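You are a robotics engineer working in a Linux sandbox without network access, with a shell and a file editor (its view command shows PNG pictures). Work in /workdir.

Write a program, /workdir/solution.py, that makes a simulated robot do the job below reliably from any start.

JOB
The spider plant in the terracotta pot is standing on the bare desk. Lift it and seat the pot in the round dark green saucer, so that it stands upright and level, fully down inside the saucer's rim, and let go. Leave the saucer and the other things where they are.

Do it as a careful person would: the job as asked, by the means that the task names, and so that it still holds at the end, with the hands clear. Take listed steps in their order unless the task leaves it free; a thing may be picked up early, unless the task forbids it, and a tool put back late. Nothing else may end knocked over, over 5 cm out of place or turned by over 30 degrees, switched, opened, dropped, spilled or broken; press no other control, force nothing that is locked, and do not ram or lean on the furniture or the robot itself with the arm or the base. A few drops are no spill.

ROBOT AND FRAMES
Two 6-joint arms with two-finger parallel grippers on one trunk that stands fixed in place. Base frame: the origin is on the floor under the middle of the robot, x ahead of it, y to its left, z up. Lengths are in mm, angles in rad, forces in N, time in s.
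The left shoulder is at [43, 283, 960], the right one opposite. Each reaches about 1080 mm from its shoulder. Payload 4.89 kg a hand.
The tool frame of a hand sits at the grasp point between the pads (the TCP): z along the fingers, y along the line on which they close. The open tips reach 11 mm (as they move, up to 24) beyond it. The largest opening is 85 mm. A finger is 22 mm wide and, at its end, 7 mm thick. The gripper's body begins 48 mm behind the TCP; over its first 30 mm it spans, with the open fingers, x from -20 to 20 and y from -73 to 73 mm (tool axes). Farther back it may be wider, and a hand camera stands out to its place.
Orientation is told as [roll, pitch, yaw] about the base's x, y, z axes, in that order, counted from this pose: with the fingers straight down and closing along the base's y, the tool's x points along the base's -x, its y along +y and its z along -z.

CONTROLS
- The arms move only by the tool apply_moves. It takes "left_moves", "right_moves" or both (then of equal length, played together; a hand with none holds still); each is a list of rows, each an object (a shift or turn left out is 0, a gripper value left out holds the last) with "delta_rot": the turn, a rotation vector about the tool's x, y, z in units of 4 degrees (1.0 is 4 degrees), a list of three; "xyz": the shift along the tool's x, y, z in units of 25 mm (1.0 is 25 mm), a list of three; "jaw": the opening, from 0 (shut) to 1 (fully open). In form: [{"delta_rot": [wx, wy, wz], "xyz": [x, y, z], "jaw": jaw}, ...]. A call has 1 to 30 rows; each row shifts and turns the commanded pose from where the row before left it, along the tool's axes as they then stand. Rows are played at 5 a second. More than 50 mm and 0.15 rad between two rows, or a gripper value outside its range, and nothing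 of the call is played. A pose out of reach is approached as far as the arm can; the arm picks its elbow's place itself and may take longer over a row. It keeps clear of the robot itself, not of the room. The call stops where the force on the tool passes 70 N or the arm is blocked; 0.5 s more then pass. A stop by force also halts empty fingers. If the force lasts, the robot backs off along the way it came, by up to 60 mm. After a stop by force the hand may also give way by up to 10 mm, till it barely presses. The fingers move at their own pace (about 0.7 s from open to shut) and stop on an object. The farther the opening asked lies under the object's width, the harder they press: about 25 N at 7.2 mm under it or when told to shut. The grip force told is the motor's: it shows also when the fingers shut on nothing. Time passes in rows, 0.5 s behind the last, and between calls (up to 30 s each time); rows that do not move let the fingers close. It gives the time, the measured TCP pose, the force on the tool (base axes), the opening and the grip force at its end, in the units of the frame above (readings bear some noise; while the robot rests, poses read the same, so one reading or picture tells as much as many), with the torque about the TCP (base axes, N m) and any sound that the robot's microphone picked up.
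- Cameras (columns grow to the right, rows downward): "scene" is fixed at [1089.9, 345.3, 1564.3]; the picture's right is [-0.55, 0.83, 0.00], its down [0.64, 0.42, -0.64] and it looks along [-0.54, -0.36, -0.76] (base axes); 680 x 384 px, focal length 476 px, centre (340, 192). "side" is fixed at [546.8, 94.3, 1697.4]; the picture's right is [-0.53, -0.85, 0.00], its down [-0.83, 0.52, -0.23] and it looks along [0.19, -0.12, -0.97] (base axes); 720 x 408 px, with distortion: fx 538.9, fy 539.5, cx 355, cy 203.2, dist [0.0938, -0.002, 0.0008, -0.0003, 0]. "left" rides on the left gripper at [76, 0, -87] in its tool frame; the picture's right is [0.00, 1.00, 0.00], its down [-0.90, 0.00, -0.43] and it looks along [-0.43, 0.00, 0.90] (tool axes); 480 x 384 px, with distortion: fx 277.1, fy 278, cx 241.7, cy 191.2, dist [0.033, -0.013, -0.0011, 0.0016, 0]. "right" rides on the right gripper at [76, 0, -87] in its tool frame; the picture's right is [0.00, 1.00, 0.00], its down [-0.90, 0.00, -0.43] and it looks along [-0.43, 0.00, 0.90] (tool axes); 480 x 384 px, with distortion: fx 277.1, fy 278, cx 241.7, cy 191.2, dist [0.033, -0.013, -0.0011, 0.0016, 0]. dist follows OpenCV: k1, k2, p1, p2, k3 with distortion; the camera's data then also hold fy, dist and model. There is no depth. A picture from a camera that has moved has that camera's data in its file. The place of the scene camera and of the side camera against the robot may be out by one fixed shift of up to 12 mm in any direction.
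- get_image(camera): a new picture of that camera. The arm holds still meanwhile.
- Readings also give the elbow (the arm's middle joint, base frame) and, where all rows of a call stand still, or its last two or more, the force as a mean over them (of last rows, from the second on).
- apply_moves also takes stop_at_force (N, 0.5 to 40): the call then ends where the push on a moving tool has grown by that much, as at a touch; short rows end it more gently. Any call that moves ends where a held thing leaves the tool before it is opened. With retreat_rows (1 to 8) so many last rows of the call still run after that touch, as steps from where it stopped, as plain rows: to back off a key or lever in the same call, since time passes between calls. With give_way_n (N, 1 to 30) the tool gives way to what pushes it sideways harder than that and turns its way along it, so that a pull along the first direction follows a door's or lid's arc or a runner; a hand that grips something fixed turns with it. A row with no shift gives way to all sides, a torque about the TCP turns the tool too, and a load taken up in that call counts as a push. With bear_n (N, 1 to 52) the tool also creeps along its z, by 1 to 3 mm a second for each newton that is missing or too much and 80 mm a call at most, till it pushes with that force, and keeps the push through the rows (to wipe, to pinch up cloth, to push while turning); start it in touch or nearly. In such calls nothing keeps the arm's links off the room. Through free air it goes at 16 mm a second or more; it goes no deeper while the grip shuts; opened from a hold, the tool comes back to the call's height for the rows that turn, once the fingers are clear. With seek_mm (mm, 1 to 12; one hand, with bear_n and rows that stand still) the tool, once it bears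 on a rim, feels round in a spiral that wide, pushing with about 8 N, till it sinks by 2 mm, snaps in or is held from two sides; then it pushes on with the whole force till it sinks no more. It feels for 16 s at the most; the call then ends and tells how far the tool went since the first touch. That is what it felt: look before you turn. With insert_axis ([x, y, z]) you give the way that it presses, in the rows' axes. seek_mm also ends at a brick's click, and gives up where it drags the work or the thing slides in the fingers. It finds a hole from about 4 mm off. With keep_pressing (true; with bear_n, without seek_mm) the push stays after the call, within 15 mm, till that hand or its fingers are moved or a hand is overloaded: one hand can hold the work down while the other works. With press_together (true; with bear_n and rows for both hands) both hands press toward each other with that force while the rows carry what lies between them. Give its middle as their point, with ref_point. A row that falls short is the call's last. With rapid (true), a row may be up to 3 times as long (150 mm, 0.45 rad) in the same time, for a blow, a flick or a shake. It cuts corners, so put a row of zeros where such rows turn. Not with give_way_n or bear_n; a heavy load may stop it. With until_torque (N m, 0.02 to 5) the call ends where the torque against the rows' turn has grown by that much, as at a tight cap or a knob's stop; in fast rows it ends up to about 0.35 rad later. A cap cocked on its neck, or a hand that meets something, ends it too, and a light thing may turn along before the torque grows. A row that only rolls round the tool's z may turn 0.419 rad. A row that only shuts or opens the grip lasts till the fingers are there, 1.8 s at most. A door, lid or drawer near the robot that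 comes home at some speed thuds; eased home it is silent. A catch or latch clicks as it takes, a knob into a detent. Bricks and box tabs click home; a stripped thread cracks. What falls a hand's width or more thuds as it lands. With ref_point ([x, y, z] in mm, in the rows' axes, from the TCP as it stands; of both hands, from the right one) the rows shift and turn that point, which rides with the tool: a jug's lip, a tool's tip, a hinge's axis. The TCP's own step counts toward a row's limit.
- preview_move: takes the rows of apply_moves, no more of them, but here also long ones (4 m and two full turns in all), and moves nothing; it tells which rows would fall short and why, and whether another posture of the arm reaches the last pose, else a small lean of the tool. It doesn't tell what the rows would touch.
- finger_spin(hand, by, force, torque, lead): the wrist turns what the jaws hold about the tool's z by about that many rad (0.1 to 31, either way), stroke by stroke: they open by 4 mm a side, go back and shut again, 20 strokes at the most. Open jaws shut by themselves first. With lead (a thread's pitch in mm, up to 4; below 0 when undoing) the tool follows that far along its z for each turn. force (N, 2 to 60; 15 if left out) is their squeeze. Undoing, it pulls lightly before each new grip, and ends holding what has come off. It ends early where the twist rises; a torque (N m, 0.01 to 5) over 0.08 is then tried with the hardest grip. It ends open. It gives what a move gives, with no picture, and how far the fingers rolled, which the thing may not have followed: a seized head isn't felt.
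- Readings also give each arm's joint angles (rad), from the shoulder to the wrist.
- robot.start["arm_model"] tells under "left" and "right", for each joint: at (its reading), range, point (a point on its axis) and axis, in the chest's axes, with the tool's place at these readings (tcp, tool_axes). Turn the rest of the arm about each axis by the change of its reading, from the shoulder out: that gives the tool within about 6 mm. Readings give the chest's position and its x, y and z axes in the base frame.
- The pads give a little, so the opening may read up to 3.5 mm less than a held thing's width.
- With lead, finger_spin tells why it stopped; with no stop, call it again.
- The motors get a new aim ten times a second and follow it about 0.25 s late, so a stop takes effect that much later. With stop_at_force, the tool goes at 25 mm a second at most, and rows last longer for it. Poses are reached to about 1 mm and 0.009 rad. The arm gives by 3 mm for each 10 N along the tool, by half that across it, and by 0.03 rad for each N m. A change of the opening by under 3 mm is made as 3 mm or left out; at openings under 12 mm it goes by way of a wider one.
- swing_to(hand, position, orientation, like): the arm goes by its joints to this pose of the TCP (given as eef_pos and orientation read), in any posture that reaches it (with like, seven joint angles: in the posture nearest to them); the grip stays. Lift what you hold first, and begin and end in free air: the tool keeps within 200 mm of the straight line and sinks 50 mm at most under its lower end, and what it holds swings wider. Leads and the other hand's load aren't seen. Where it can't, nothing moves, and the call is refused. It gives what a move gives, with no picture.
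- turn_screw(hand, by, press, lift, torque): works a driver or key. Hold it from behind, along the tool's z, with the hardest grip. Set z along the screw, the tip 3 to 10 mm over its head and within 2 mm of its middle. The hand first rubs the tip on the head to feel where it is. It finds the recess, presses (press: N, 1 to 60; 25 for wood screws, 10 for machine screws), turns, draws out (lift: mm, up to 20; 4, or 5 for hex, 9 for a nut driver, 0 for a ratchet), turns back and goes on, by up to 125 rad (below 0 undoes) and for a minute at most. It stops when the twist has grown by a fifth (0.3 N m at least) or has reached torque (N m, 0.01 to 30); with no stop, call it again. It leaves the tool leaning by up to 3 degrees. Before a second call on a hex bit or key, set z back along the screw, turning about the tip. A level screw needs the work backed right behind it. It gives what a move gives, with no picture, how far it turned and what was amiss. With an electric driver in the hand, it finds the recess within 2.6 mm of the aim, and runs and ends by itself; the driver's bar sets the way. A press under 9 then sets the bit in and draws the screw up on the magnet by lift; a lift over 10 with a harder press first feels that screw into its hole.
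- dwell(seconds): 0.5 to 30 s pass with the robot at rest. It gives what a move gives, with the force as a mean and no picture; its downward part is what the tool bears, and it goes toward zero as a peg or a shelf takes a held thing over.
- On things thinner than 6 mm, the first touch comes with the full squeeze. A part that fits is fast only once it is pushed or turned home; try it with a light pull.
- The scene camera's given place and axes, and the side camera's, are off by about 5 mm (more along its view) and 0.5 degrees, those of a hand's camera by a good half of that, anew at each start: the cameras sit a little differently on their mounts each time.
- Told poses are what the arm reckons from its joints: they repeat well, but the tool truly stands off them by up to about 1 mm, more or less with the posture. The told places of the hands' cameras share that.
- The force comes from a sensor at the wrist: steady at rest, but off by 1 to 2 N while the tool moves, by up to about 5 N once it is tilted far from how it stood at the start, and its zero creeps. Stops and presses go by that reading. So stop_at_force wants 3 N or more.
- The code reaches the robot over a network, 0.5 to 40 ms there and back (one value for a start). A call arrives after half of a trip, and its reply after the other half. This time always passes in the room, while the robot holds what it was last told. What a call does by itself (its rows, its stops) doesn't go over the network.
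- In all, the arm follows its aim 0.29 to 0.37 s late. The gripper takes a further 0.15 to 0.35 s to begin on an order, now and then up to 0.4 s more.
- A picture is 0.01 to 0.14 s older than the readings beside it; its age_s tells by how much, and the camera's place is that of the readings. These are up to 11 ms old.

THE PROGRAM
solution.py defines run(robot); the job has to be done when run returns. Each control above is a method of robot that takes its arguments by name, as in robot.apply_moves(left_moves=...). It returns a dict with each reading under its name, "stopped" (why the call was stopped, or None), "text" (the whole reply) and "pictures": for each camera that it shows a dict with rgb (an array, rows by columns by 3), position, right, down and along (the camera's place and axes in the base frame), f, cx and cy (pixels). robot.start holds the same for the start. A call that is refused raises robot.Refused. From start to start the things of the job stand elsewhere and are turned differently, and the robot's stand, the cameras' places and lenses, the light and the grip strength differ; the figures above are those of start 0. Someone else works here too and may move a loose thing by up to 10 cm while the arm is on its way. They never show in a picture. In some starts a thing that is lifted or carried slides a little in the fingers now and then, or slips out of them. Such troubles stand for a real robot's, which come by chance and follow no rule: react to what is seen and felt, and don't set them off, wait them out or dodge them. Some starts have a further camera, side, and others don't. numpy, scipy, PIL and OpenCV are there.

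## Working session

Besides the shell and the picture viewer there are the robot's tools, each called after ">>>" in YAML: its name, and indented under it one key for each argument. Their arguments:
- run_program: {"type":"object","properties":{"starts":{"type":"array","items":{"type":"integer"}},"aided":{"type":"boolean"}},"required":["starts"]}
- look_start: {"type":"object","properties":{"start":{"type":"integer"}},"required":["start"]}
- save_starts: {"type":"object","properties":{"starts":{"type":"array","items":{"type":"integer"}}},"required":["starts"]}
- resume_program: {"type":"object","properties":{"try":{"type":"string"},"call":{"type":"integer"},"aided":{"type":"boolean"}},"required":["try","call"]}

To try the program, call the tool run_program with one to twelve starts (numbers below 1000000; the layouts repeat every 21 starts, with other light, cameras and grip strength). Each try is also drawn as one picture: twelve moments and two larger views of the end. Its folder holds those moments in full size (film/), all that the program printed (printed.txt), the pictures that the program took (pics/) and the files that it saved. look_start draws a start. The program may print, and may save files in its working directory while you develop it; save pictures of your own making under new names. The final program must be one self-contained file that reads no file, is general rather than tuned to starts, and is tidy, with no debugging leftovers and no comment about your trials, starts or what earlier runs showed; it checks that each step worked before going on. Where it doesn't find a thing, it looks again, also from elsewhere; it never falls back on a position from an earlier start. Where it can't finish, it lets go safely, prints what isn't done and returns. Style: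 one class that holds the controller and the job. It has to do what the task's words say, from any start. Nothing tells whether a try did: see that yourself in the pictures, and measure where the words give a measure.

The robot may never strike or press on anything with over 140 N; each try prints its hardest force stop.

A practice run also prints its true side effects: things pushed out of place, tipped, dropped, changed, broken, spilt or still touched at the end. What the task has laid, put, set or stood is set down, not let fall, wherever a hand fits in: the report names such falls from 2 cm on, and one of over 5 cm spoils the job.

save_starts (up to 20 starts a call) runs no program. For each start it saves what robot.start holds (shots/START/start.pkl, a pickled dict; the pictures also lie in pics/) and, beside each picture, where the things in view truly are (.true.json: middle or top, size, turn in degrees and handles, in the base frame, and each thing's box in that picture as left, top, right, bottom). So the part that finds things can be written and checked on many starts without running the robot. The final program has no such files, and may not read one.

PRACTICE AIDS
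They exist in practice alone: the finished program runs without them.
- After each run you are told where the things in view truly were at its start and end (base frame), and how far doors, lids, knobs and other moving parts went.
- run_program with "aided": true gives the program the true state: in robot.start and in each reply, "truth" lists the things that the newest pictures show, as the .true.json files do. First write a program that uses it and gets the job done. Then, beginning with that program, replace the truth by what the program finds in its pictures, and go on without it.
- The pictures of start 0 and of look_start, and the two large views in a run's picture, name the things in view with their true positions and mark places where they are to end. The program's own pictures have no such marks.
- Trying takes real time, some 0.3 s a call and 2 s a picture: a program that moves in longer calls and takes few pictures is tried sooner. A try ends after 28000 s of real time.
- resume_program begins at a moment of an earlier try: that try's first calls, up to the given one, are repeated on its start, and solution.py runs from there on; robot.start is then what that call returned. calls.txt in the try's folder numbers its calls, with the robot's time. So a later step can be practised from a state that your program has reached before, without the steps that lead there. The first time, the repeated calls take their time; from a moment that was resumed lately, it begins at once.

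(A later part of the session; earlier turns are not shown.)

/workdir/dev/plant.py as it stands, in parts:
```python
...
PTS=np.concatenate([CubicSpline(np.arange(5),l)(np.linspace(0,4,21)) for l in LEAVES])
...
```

View /workdir/dev/z.jpg

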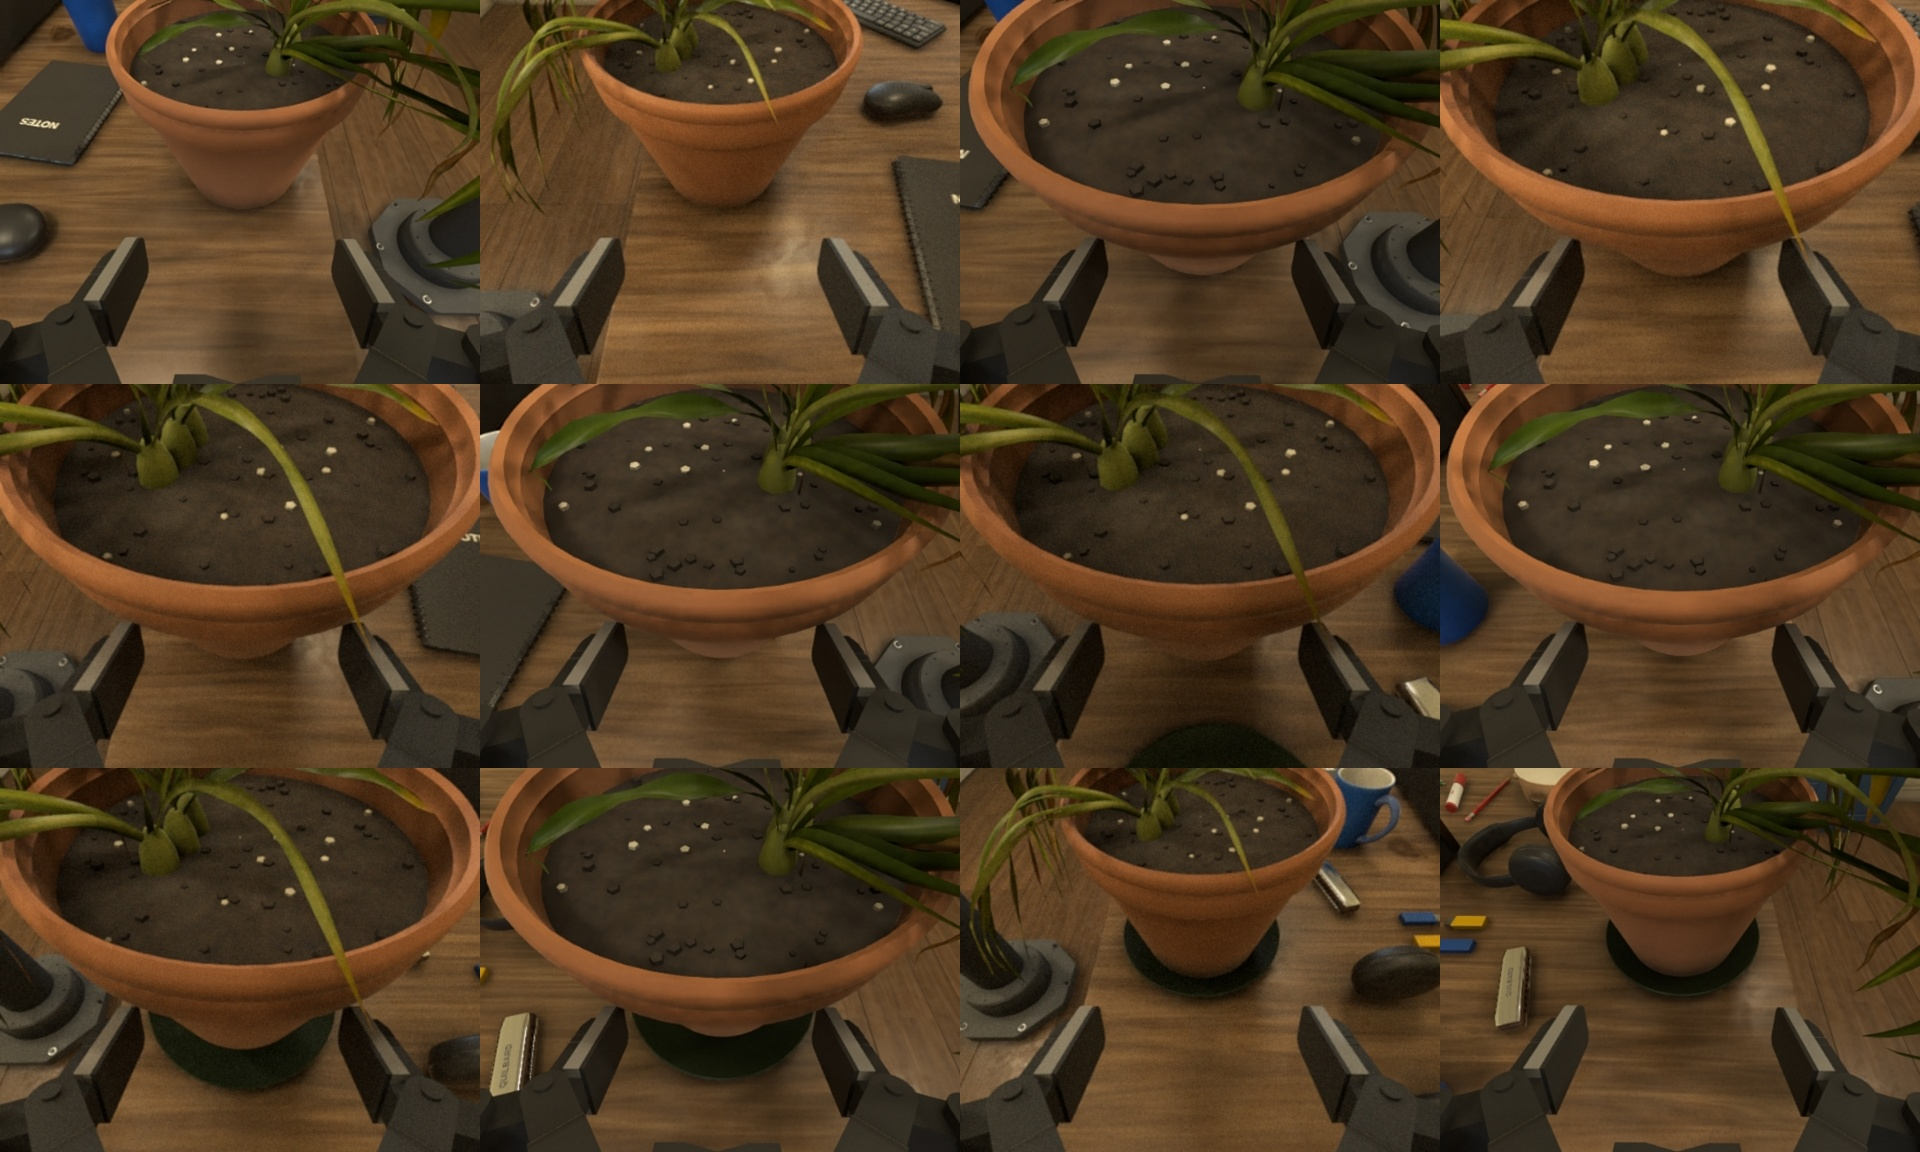

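```bash
cd /workdir/dev; cat > plan0.py <<'E'
import numpy as np,itertools,time,sys
from scipy.spatial.transform import Rotation as Rot
from plant import PTS
from reach import L
def Rz(a): return Rot.from_rotvec(np.multiply.outer(a,[0,0,1.])).as_matrix()
def ik(sg,p,R):
    z=R[...,2];W=p-242*z-np.array([60,420*sg,960])
    d=np.hypot(W[...,0],W[...,1]); az=np.arctan2(W[...,1],W[...,0])+sg*np.arcsin(134/np.maximum(d,135))
    f=np.stack([np.cos(az),np.sin(az),0*az],-1); n=np.stack([-np.sin(az),np.cos(az),0*az],-1)
    a=np.cross(z,n); s=np.linalg.norm(a,axis=-1,keepdims=True); a/=s
    J=W-100*a
    return np.hypot((J*f).sum(-1),J[...,2]),np.arctan2((R[...,1]*a).sum(-1),-(R[...,0]*a).sum(-1)),s[...,0]
H=138
def option(th,ga,w,roll=0):
    R=(Rot.from_euler('z',ga,degrees=True)*Rot.from_euler('y',-90-th,degrees=True)*Rot.from_euler('z',roll,degrees=True)).as_matrix()
    hw,tip=(42.5,11) if w else (7,24)
    C=np.array([[x,y,tip] for x in(-11,11) for y in(-hw,hw)])@R.T
    d=C@[1,0,-.28]; k=C[d<d.min()+.5].mean(0)
    rr=65+.28*H
    return np.array([np.sqrt(rr*rr-hw*hw) if w else rr,0,H])-k,R
def clear(p,R,w):
    HAND=[(-11,11,54 if w else 11,11 if w else 24),(-19,19,73 if w else 55,-15),(-36,36,36,-95),(-55,98,16,-87),(-55,55,55,-185)]
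    q=np.einsum('nkj,nji->nki',PTS[None]-p[:,None],R); d=1e9
    for x0,x1,y,z in HAND:
        e=np.stack([np.maximum(x0-q[...,0],q[...,0]-x1),abs(q[...,1])-y,q[...,2]-z],-1)
        d=np.minimum(d,np.linalg.norm(np.maximum(e,0),axis=-1)+np.minimum(e.max(-1),0))
    return d.min(1)
O=[(th,0,1,r) for th in(20,30,40,50) for r in (0,180)]+[(th,ga,0,r) for th in(20,30,40,50) for ga in(-45,-30,-15,0,15,30,45) for r in (0,180)]
PH=np.radians(np.arange(0,360,4.)); Z=Rz(PH)
P0,R0=map(np.array,zip(*[option(*o) for o in O]))
P=np.einsum('aij,oj->aoi',Z,P0);RR=np.einsum('aij,ojk->aoik',Z,R0)
CL=np.stack([clear(P[:,i],RR[:,i],o[2]) for i,o in enumerate(O)],1)
Oa=np.array(O)
def plan(c,s,turn,mask,dps=(-45,-30,-15,0,15,30,45,60)):
    best=(1e9,)
    c=np.array([c[0],c[1],765.]);s=np.array([s[0],s[1],775.])
    for dp in dps:
        r=[]
        for sg in(1,-1):
            E=[];J=[];S=[]
            for t in (0,.33,.67,1):
                Q=Rz(np.radians(turn+dp*t)); e,j,sn=ik(sg,P@Q.T+c+(s-c)*t,Q@RR);E.append(e);J.append(j);S.append(sn)
            m=817-np.max(E,0); j=np.where(np.abs(np.diff(J,axis=0)).max(0)>2,4,np.abs(J).max(0))
            cost=np.maximum(0,30-m)*.2+np.maximum(0,14-m)*3+np.maximum(0,20-CL)*.3+np.maximum(0,10-CL)*3+100*(j>2.9)+(Oa[:,2]==0)*4+abs(Oa[:,1])*.05+abs(Oa[:,0]-32)*.05+(Oa[:,3]>0)*4+1000*~mask
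            k=cost.argmin(1);a=np.arange(len(PH)); x=[cost[a,k],k,m[a,k],CL[a,k],j[a,k]]
            r.append(x if sg==1 else [np.roll(v,-45) for v in x])
        tot=r[0][0]+r[1][0]+abs(dp)*.06; a=tot.argmin()
        best=min(best,(round(tot[a],1),dp,int(a*4+turn)%360,*[(O[x[1][a]],int(x[2][a]),int(x[3][a]),round(float(x[4][a]),1)) for x in r]))
    return (float(best[0]),)+best[1:]
if __name__=='__main__':
    for i,(c,s,yaw) in enumerate(L):
        print(i,int(yaw+90),plan(c,s,yaw+90,(Oa[:,2]==1)&(Oa[:,3]==0)))
        b=plan(c,s,yaw+90,Oa[:,2]>=0)
        if b[3][0][2:]!=(1,0) or b[4][0][2:]!=(1,0): print('      any',b)
E
time python3 plan0.py
```

```text
0 0 (0.7, 0, 80, ((30, 0, 1, 0), 47, 51, 1.3), ((20, 0, 1, 0), 109, 24, 2.4))
1 0 (0.7, 0, 80, ((30, 0, 1, 0), 84, 51, 1.3), ((20, 0, 1, 0), 128, 24, 2.5))
2 11 (0.7, 0, 91, ((30, 0, 1, 0), 146, 51, 1.7), ((20, 0, 1, 0), 107, 24, 2.1))
3 -8 (0.7, 0, 80, ((30, 0, 1, 0), 36, 46, 1.3), ((20, 0, 1, 0), 77, 21, 2.5))
4 0 (5.4, 15, 84, ((40, 0, 1, 0), 25, 48, 2.3), ((30, 0, 1, 0), 18, 17, 2.2))
5 0 (0.7, 0, 80, ((30, 0, 1, 0), 54, 51, 1.9), ((20, 0, 1, 0), 127, 24, 2.5))
6 16 (0.7, 0, 96, ((30, 0, 1, 0), 56, 51, 2.5), ((20, 0, 1, 0), 57, 24, 1.7))
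7 45 (5.2, -15, 121, ((30, 0, 1, 0), 62, 48, 2.7), ((30, 0, 1, 0), 22, 11, 0.9))
8 0 (0.7, 0, 80, ((30, 0, 1, 0), 47, 51, 1.8), ((20, 0, 1, 0), 109, 24, 2.4))
9 18 (0.7, 0, 98, ((30, 0, 1, 0), 103, 51, 2.4), ((20, 0, 1, 0), 58, 24, 1.4))
10 21 (0.7, 0, 101, ((30, 0, 1, 0), 179, 51, 2.4), ((20, 0, 1, 0), 97, 24, 1.9))
11 35 (3.7, 0, 111, ((30, 0, 1, 0), 211, 48, 2.6), ((30, 0, 1, 0), 25, 11, 1.2))
12 -2 (0.7, 0, 90, ((30, 0, 1, 0), 30, 39, 2.1), ((20, 0, 1, 0), 64, 21, 2.1))
13 74 (81.8, 0, 82, ((30, 0, 1, 0), 35, 37, 1.9), ((30, 0, 1, 0), 117, -13, 2.4))
      any (40.9, 30, 30, ((50, 45, 0, 0), 14, 11, 2.4), ((20, -45, 0, 180), 85, 6, 0.6))
14 2 (0.7, 0, 82, ((30, 0, 1, 0), 45, 51, 1.6), ((20, 0, 1, 0), 54, 24, 2.6))
15 37 (214.5, 15, 85, ((30, 0, 1, 0), -21, 32, 2.6), ((50, 0, 1, 0), 12, -16, 2.1))
      any (13.3, -15, 125, ((30, 0, 0, 0), 22, 67, 2.7), ((30, -45, 0, 0), 32, 18, 2.3))
16 0 (0.7, 0, 80, ((30, 0, 1, 0), 95, 51, 1.4), ((20, 0, 1, 0), 155, 24, 2.5))
17 0 (0.7, 0, 84, ((30, 0, 1, 0), 32, 53, 1.6), ((20, 0, 1, 0), 72, 22, 2.2))
18 88 (79.9, 0, 80, ((30, 0, 1, 0), 41, 32, 1.2), ((20, 0, 1, 0), 55, -13, 2.7))
      any (24.5, 0, 40, ((40, 45, 0, 0), 18, 18, 1.5), ((20, -45, 0, 180), 39, 9, 0.5))
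19 80 (80.8, 15, 72, ((30, 0, 1, 0), 79, 32, 2.2), ((20, 0, 1, 0), 164, -13, 2.7))
      any (18.8, 30, 24, ((40, 45, 0, 0), 40, 22, 2.4), ((30, -45, 0, 180), 162, 20, 1.0))
20 0 (0.7, 0, 80, ((30, 0, 1, 0), 45, 51, 2.0), ((20, 0, 1, 0), 203, 24, 2.5))
real	0m6.508s
user	0m6.412s
sys	0m0.191s
```

```bash
cd /workdir/dev; cat > plan1.py <<'E'
import numpy as np,sys
from plan0 import Rz,ik,Rot,PTS,L
RIM=np.array([[106*np.cos(a),106*np.sin(a),z] for a in np.radians(np.arange(0,360,6)) for z in (174,148)])
def option(th,ga,w,roll):
    th,ga=np.radians([th,ga]); z=-np.array([np.cos(th)*np.cos(ga),np.cos(th)*np.sin(ga),np.sin(th)])
    n=np.array([1,0,-.28]);n/=np.linalg.norm(n)
    y=np.cross(n,z);y/=np.linalg.norm(y); x=np.cross(y,z)
    if x@n>0: x,y=-x,-y
    R=np.array([x,y,z]).T; tip={85:11,45:21,0:24}[w]; hw=max(w/2,5)
    k=R@[11,0,tip]
    if roll: 
        R=R@Rz(np.radians(roll))
        if roll!=180: k=k-x*4; hw=11
    H=140-hw*abs(y[2]); rr=65+.28*H
    return np.array([np.sqrt(rr*rr-(hw*y[1])**2),0,H])-k,R
def clear(p,R,w,PTS=PTS,k=0):
    tip={85:11,45:21,0:24}[w]
    HAND=[(-11,11,w/2+11,tip),(-15,15,{85:73,45:57,0:38}[w],tip-40),(-19,19,{85:73,45:68,0:58}[w],-45),(-36,36,36,-95),(-55,98,16,-87),(-55,55,55,-185)][k:]
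    q=np.einsum('nkj,nji->nki',PTS[None]-p[:,None],R); d=1e9
    for x0,x1,y,z in HAND:
        e=np.stack([np.maximum(x0-q[...,0],q[...,0]-x1),abs(q[...,1])-y,q[...,2]-z],-1)
        d=np.minimum(d,np.linalg.norm(np.maximum(e,0),axis=-1)+np.minimum(e.max(-1),0))
    return d.min(1)
O=[(th,ga,w,r) for th in(15,25,35,45) for ga in(-45,-30,-15,0,15,30,45) for w,r in ((85,0),(85,180),(45,0),(45,180),(0,0),(0,180),(0,90),(0,-90))]
PH=np.radians(np.arange(0,360,4.)); Z=Rz(PH)
P0,R0=map(np.array,zip(*[option(*o) for o in O]))
ok=[clear(p[None],R[None],o[2],RIM,2)[0]>4 and (p+R@[83,0,-105])[2]>125 for p,R,o in zip(P0,R0,O)]
O=[o for o,k in zip(O,ok) if k];P0=P0[ok];R0=R0[ok]
P=np.einsum('aij,oj->aoi',Z,P0);RR=np.einsum('aij,ojk->aoik',Z,R0)
CL=np.stack([clear(P[:,i],RR[:,i],o[2]) for i,o in enumerate(O)],1)
Oa=np.array(O)
def plan(c,s,turn,mask,dps=(-45,-30,-15,0,15,30,45,60),offs=(0,)):
    best=(1e9,); Om=Oa[mask]; C=CL[:,mask]
    c=np.array([c[0],c[1],765.]);s=np.array([s[0],s[1],775.])
    for dp in dps:
        r=[]
        for sg in(1,-1):
            E=[];J=[];S=[]
            for t in (0,.5,1):
                Q=Rz(np.radians(turn+dp*t)); e,j,sn=ik(sg,P[:,mask]@Q.T+c+(s-c)*t,Q@RR[:,mask]);E.append(e);J.append(j);S.append(sn)
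            m=817-np.max(E,0); j=np.where(np.abs(np.diff(J,axis=0)).max(0)>2,4,np.abs(J).max(0))
            cost=np.maximum(0,30-m)*.2+np.maximum(0,14-m)*3+np.maximum(0,20-C)*.3+np.maximum(0,10-C)*3+100*(j>2.9)+(85-Om[:,2])/20+abs(Om[:,1])*.05+abs(Om[:,0]-30)*.05+(Om[:,3]!=0)*2+100*(np.min(S,0)<.25)
            k=cost.argmin(1);a=np.arange(len(PH)); r.append([cost[a,k],k,m[a,k],C[a,k],j[a,k]])
        for off in offs:
            q=[r[0],[np.roll(v,-45-off//4) for v in r[1]]]
            tot=q[0][0]+q[1][0]+abs(dp)*.06+abs(off)*.2; a=tot.argmin()
            best=min(best,(float(round(tot[a],1)),dp,int(a*4+turn)%360,off,*[(Om[x[1][a]].tolist(),int(x[2][a]),int(x[3][a]),round(float(x[4][a]),1)) for x in q]))
    return best
if __name__=='__main__':
    print(len(O))
    for i in (4,7,11,13,15,18,19):
        c,s,yaw=L[i]
        for name,m in (('85',(Oa[:,2]==85)&(Oa[:,3]==0)),('85f',Oa[:,2]==85),('85/45',Oa[:,2]>0),('all',Oa[:,2]>=0)):
            print(i,name,plan(c,s,yaw+90,m))
        print(i,'off',plan(c,s,yaw+90,Oa[:,2]>0,offs=(-16,-8,0,8,16)))
E
time python3 plan1.py
```

```text
176
4 85 (2.0, 0, 80, 0, ([25, 30, 85, 0], 35, 28, 2.0), ([25, 0, 85, 0], 44, 21, 2.4))
4 85f (2.0, 0, 80, 0, ([25, 30, 85, 0], 35, 28, 2.0), ([25, 0, 85, 0], 44, 21, 2.4))
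4 85/45 (2.0, 0, 80, 0, ([25, 30, 85, 0], 35, 28, 2.0), ([25, 0, 85, 0], 44, 21, 2.4))
4 all (2.0, 0, 80, 0, ([25, 30, 85, 0], 35, 28, 2.0), ([25, 0, 85, 0], 44, 21, 2.4))
4 off (2.0, 0, 80, 0, ([25, 30, 85, 0], 35, 28, 2.0), ([25, 0, 85, 0], 44, 21, 2.4))
7 85 (3.1, -15, 133, 0, ([35, 0, 85, 0], 79, 50, 2.9), ([25, -30, 85, 0], 74, 19, 0.6))
7 85f (3.1, -15, 133, 0, ([35, 0, 85, 0], 79, 50, 2.9), ([25, -30, 85, 0], 74, 19, 0.6))
7 85/45 (3.1, -15, 133, 0, ([35, 0, 85, 0], 79, 50, 2.9), ([25, -30, 85, 0], 74, 19, 0.6))
7 all (3.1, -15, 133, 0, ([35, 0, 85, 0], 79, 50, 2.9), ([25, -30, 85, 0], 74, 19, 0.6))
7 off (3.1, -15, 133, 0, ([35, 0, 85, 0], 79, 50, 2.9), ([25, -30, 85, 0], 74, 19, 0.6))
11 85 (1.8, 0, 115, 0, ([25, 0, 85, 0], 220, 50, 2.7), ([15, -15, 85, 0], 67, 25, 0.9))
11 85f (1.8, 0, 115, 0, ([25, 0, 85, 0], 220, 50, 2.7), ([15, -15, 85, 0], 67, 25, 0.9))
11 85/45 (1.8, 0, 115, 0, ([25, 0, 85, 0], 220, 50, 2.7), ([15, -15, 85, 0], 67, 25, 0.9))
11 all (1.8, 0, 115, 0, ([25, 0, 85, 0], 220, 50, 2.7), ([15, -15, 85, 0], 67, 25, 0.9))
11 off (1.8, 0, 115, 0, ([25, 0, 85, 0], 220, 50, 2.7), ([15, -15, 85, 0], 67, 25, 0.9))
13 85 (32.9, 30, 26, 0, ([45, 45, 85, 0], 11, 18, 1.5), ([15, -45, 85, 0], 44, 7, 2.7))
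13 85f (32.9, 30, 26, 0, ([45, 45, 85, 0], 11, 18, 1.5), ([15, -45, 85, 0], 44, 7, 2.7))
13 85/45 (27.4, 30, 26, 0, ([45, 45, 85, 0], 11, 18, 1.5), ([15, -45, 45, 0], 55, 9, 2.8))
13 all (8.4, 0, 74, 0, ([25, 15, 85, 0], 37, 40, 1.9), ([15, 0, 0, -90], 141, 18, 1.2))
13 off (11.6, 30, 30, -8, ([45, 45, 85, 0], 27, 25, 1.6), ([15, -45, 85, 0], 34, 14, 2.9))
15 85 (20.5, 0, 125, 0, ([25, 15, 85, 0], 22, 42, 2.8), ([35, -45, 85, 0], 22, 6, 1.4))
15 85f (20.5, 0, 125, 0, ([25, 15, 85, 0], 22, 42, 2.8), ([35, -45, 85, 0], 22, 6, 1.4))
15 85/45 (9.2, 0, 125, 0, ([25, 15, 85, 0], 22, 42, 2.8), ([35, -45, 45, 0], 26, 15, 1.4))
15 all (9.2, 0, 125, 0, ([25, 15, 85, 0], 22, 42, 2.8), ([35, -45, 45, 0], 26, 15, 1.4))
15 off (9.2, 0, 125, 0, ([25, 15, 85, 0], 22, 42, 2.8), ([35, -45, 45, 0], 26, 15, 1.4))
18 85 (27.3, 0, 36, 0, ([45, 45, 85, 0], 26, 13, 0.7), ([15, -30, 85, 0], 35, 5, 2.6))
18 85f (27.3, 0, 36, 0, ([45, 45, 85, 0], 26, 13, 0.7), ([15, -30, 85, 0], 35, 5, 2.6))
18 85/45 (14.0, 0, 40, 0, ([35, 45, 85, 0], 31, 27, 0.7), ([15, -45, 45, 0], 21, 9, 2.5))
18 all (7.7, 0, 88, 0, ([25, 0, 85, 0], 78, 35, 1.5), ([15, 0, 0, -90], 33, 18, 1.0))
18 off (9.0, 0, 40, -16, ([35, 45, 85, 0], 31, 27, 0.7), ([15, -15, 85, 0], 34, 13, 2.9))
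19 85 (7.3, 30, 24, 0, ([25, 45, 85, 0], 33, 23, 1.7), ([15, -45, 85, 0], 127, 22, 2.8))
19 85f (7.3, 30, 24, 0, ([25, 45, 85, 0], 33, 23, 1.7), ([15, -45, 85, 0], 127, 22, 2.8))
19 85/45 (7.3, 30, 24, 0, ([25, 45, 85, 0], 33, 23, 1.7), ([15, -45, 85, 0], 127, 22, 2.8))
19 all (7.3, 30, 24, 0, ([25, 45, 85, 0], 33, 23, 1.7), ([15, -45, 85, 0], 127, 22, 2.8))
19 off (7.3, 30, 24, 0, ([25, 45, 85, 0], 33, 23, 1.7), ([15, -45, 85, 0], 127, 22, 2.8))
real	0m11.097s
user	0m10.426s
sys	0m0.782s
```

```bash
cd /workdir; ls; ls dev; cat dev/lib.py; cat dev/e5.py
```

```text
dev
pics
runs
shots
solution.py
start0
S.npy
carve.py
carve2.py
e1.py
e2.py
e3.py
e4.py
e5.py
fitleaf.py
kin.py
leafcurves.pkl
leaves.npy
lib.py
m_left0.jpg
m_left1.jpg
m_right0.jpg
m_right1.jpg
m_scene0.jpg
m_scene1.jpg
m_side0.jpg
m_side1.jpg
mont.py
ovl.py
plan0.py
plan1.py
plant.py
reach.py
show.py
summ.py
tri.py
util.py
z.jpg
import numpy as np, cv2, pickle
from scipy.spatial.transform import Rotation as Rot
R0=np.diag([-1.,1.,-1.])
def rpy2R(o): return Rot.from_euler('xyz',o).as_matrix()@R0
def R2rpy(R): return Rot.from_matrix(R@R0.T).as_euler('xyz')
class B:
    def __init__(s,robot):
        s.r=robot; s.st=robot.start; s.truth={}; s.upd(robot.start)
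    def upd(s,o):
        if 'left_eef_pos' in o: s.st=o
        t=o.get('truth')
        if t:
            if isinstance(t,dict): t=t.get('things',t)
            for x in t: s.truth[x['name']]=x
        return o
    def pose(s,h): return np.array(s.st[h+'_eef_pos'],float),rpy2R(s.st[h+'_orientation'])
    def rows(s,h,p,R,n,jaw=None):
        p0,Ra=s.pose(h); rv=Rot.from_matrix(Ra.T@R).as_rotvec()/n
        out=[];Rc=Ra
        for i in range(n):
            r={'xyz':(Rc.T@(np.array(p)-p0)/n/25).tolist(),'delta_rot':(np.degrees(rv)/4).tolist()}
            if jaw is not None: r['jaw']=jaw
            out.append(r); Rc=Rc@Rot.from_rotvec(rv).as_matrix()
        return out
    def go(s,T,step=40,astep=.12,jaw=None,show=True,**kw):
        n=1
        for h,(p,R) in T.items():
            p0,Ra=s.pose(h)
            n=max(n,int(np.ceil(np.linalg.norm(np.array(p)-p0)/step)),int(np.ceil(Rot.from_matrix(Ra.T@R).magnitude()/astep)))
        rows={h+'_moves':s.rows(h,p,R,n,jaw) for h,(p,R) in T.items()}
        for i in range(0,n,30):
            o=s.upd(s.r.apply_moves(**{k:v[i:i+30] for k,v in rows.items()},**kw))
            if o['stopped']: break
        if show:
            for h in T: s.show(h,T[h][0])
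        return o
    def shift(s,hs,d,**kw):
        return s.go({h:(s.pose(h)[0]+d,s.pose(h)[1]) for h in hs},**kw)
    def jaw(s,hs,j,n=5):
        o=s.upd(s.r.apply_moves(**{h+'_moves':[{'jaw':j}]*n for h in hs}))
        for h in hs: s.show(h)
        return o
    def show(s,h,t=None):
        o=s.st
        print('%.1f'%o['clock'],h,'' if t is None else np.round(t,1),o[h+'_eef_pos'],o[h+'_orientation'],'F',o[h+'_ft_force'],'T',o[h+'_ft_torque'],'w',o[h+'_width'],'g',o[h+'_gripper_force'],o['stopped'] or '')
    def pic(s,c):
        o=s.upd(s.r.get_image(camera=c)); return o['pictures'][c]
    def pot(s):
        t=s.truth['spider plant']; print('   pot',t['centre'],t['tilt'],t['yaw'],t['foot_top_z']); return np.array(t['centre'])
CAM=np.array([76.,0,-87]); CAMR=np.array([[0,1,0],[-.9028,0,-.43],[-.43,0,.9028]])
def look(eye,at,hint=(1,0,0)):
    a=np.array(at,float)-eye; a/=np.linalg.norm(a)
    d=np.array(hint,float); d-=a*(d@a); d/=np.linalg.norm(d)
    R=np.array([np.cross(d,a),d,a]).T@CAMR
    R=Rot.from_matrix(R).as_matrix()
    return np.array(eye)-R@CAM,R
def gripT(h,phi,be,al=0,flip=False):
    phi,be,al=np.radians([phi,be,al]); r=np.array([np.cos(phi),np.sin(phi),0]);t=np.array([-r[1],r[0],0]);up=np.array([0,0,1.])
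    u=up*np.cos(al)+r*np.sin(al); y=r*np.cos(al)-up*np.sin(al)
    back=u*np.cos(be)+t*np.sin(be); z=-back
    y=y*(1 if h=='left' else -1)*(-1 if flip else 1)
    R=np.array([np.cross(y,z),y,z]).T
    tip=100*r+up*(149+11*abs(np.sin(be)))-t*np.sin(be)*12
    return tip+24*back,R
class C(B):
    def __init__(s,r):
        B.__init__(s,r); s.cmd={h:B.pose(s,h) for h in('left','right')}
    def pose(s,h): return s.cmd[h]
    def go(s,T,**kw):
        o=B.go(s,T,**kw)
        for h in T: s.cmd[h]=B.pose(s,h) if o['stopped'] else (np.array(T[h][0],float),T[h][1])
        return o
def cupT(phi,th,H=135):
    phi,th=np.radians([phi,th]); r=np.array([np.cos(phi),np.sin(phi),0]);up=np.array([0,0,1.])
    z=-(r*np.cos(th)+up*np.sin(th)); x=up*np.cos(th)-r*np.sin(th)
    R=np.array([x,np.cross(z,x),z]).T
    rr=65+H*0.28
    return r*np.sqrt(rr*rr-42.5**2)+up*H-11*z-11*x,R,r
def run(robot):
    b=C(robot); H=('left','right')
    c=b.pot()*[1,1,0]+[0,0,750]; s=np.array(b.truth['saucer']['top'])
    G={'left':cupT(90,30),'right':cupT(270,30)}
    b.shift(H,[0,0,80],jaw=1)
    def T(c,out=0,up=0): return {h:(c+p+out*r+[0,0,up],R) for h,(p,R,r) in G.items()}
    b.go(T(c,130,230))
    b.go(T(c,90,40),step=20); b.pic('left');b.pic('right')
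    for k in (10,4,0,-3,-6,-9,-12): b.go(T(c,k),step=6)
    b.pic('left');b.pic('right');b.pic('side');b.pot()
    for z in (6,12,20,40): b.go(T(c+[0,0,z],-12),step=3); b.pic('side'); b.pot()
    robot.dwell(seconds=5); b.shift(H,[0,0,0])
    e=np.array([s[0],s[1],790])
    for k in (.3,.6,1): b.go(T(c+[0,0,40]+k*(e-c-[0,0,40]),-12),step=12); b.pic('right');b.pic('left');b.pic('side'); b.pot()
    for z in (768,762,759,756,753): b.go(T(np.array([s[0],s[1],z]),-12),step=3)
    b.go(T(np.array([s[0],s[1],754]),10),step=3)
    b.go(T(np.array([s[0],s[1],754]),90,40),step=15); b.pic('side');b.pic('right');b.pic('left'); b.pot()
```

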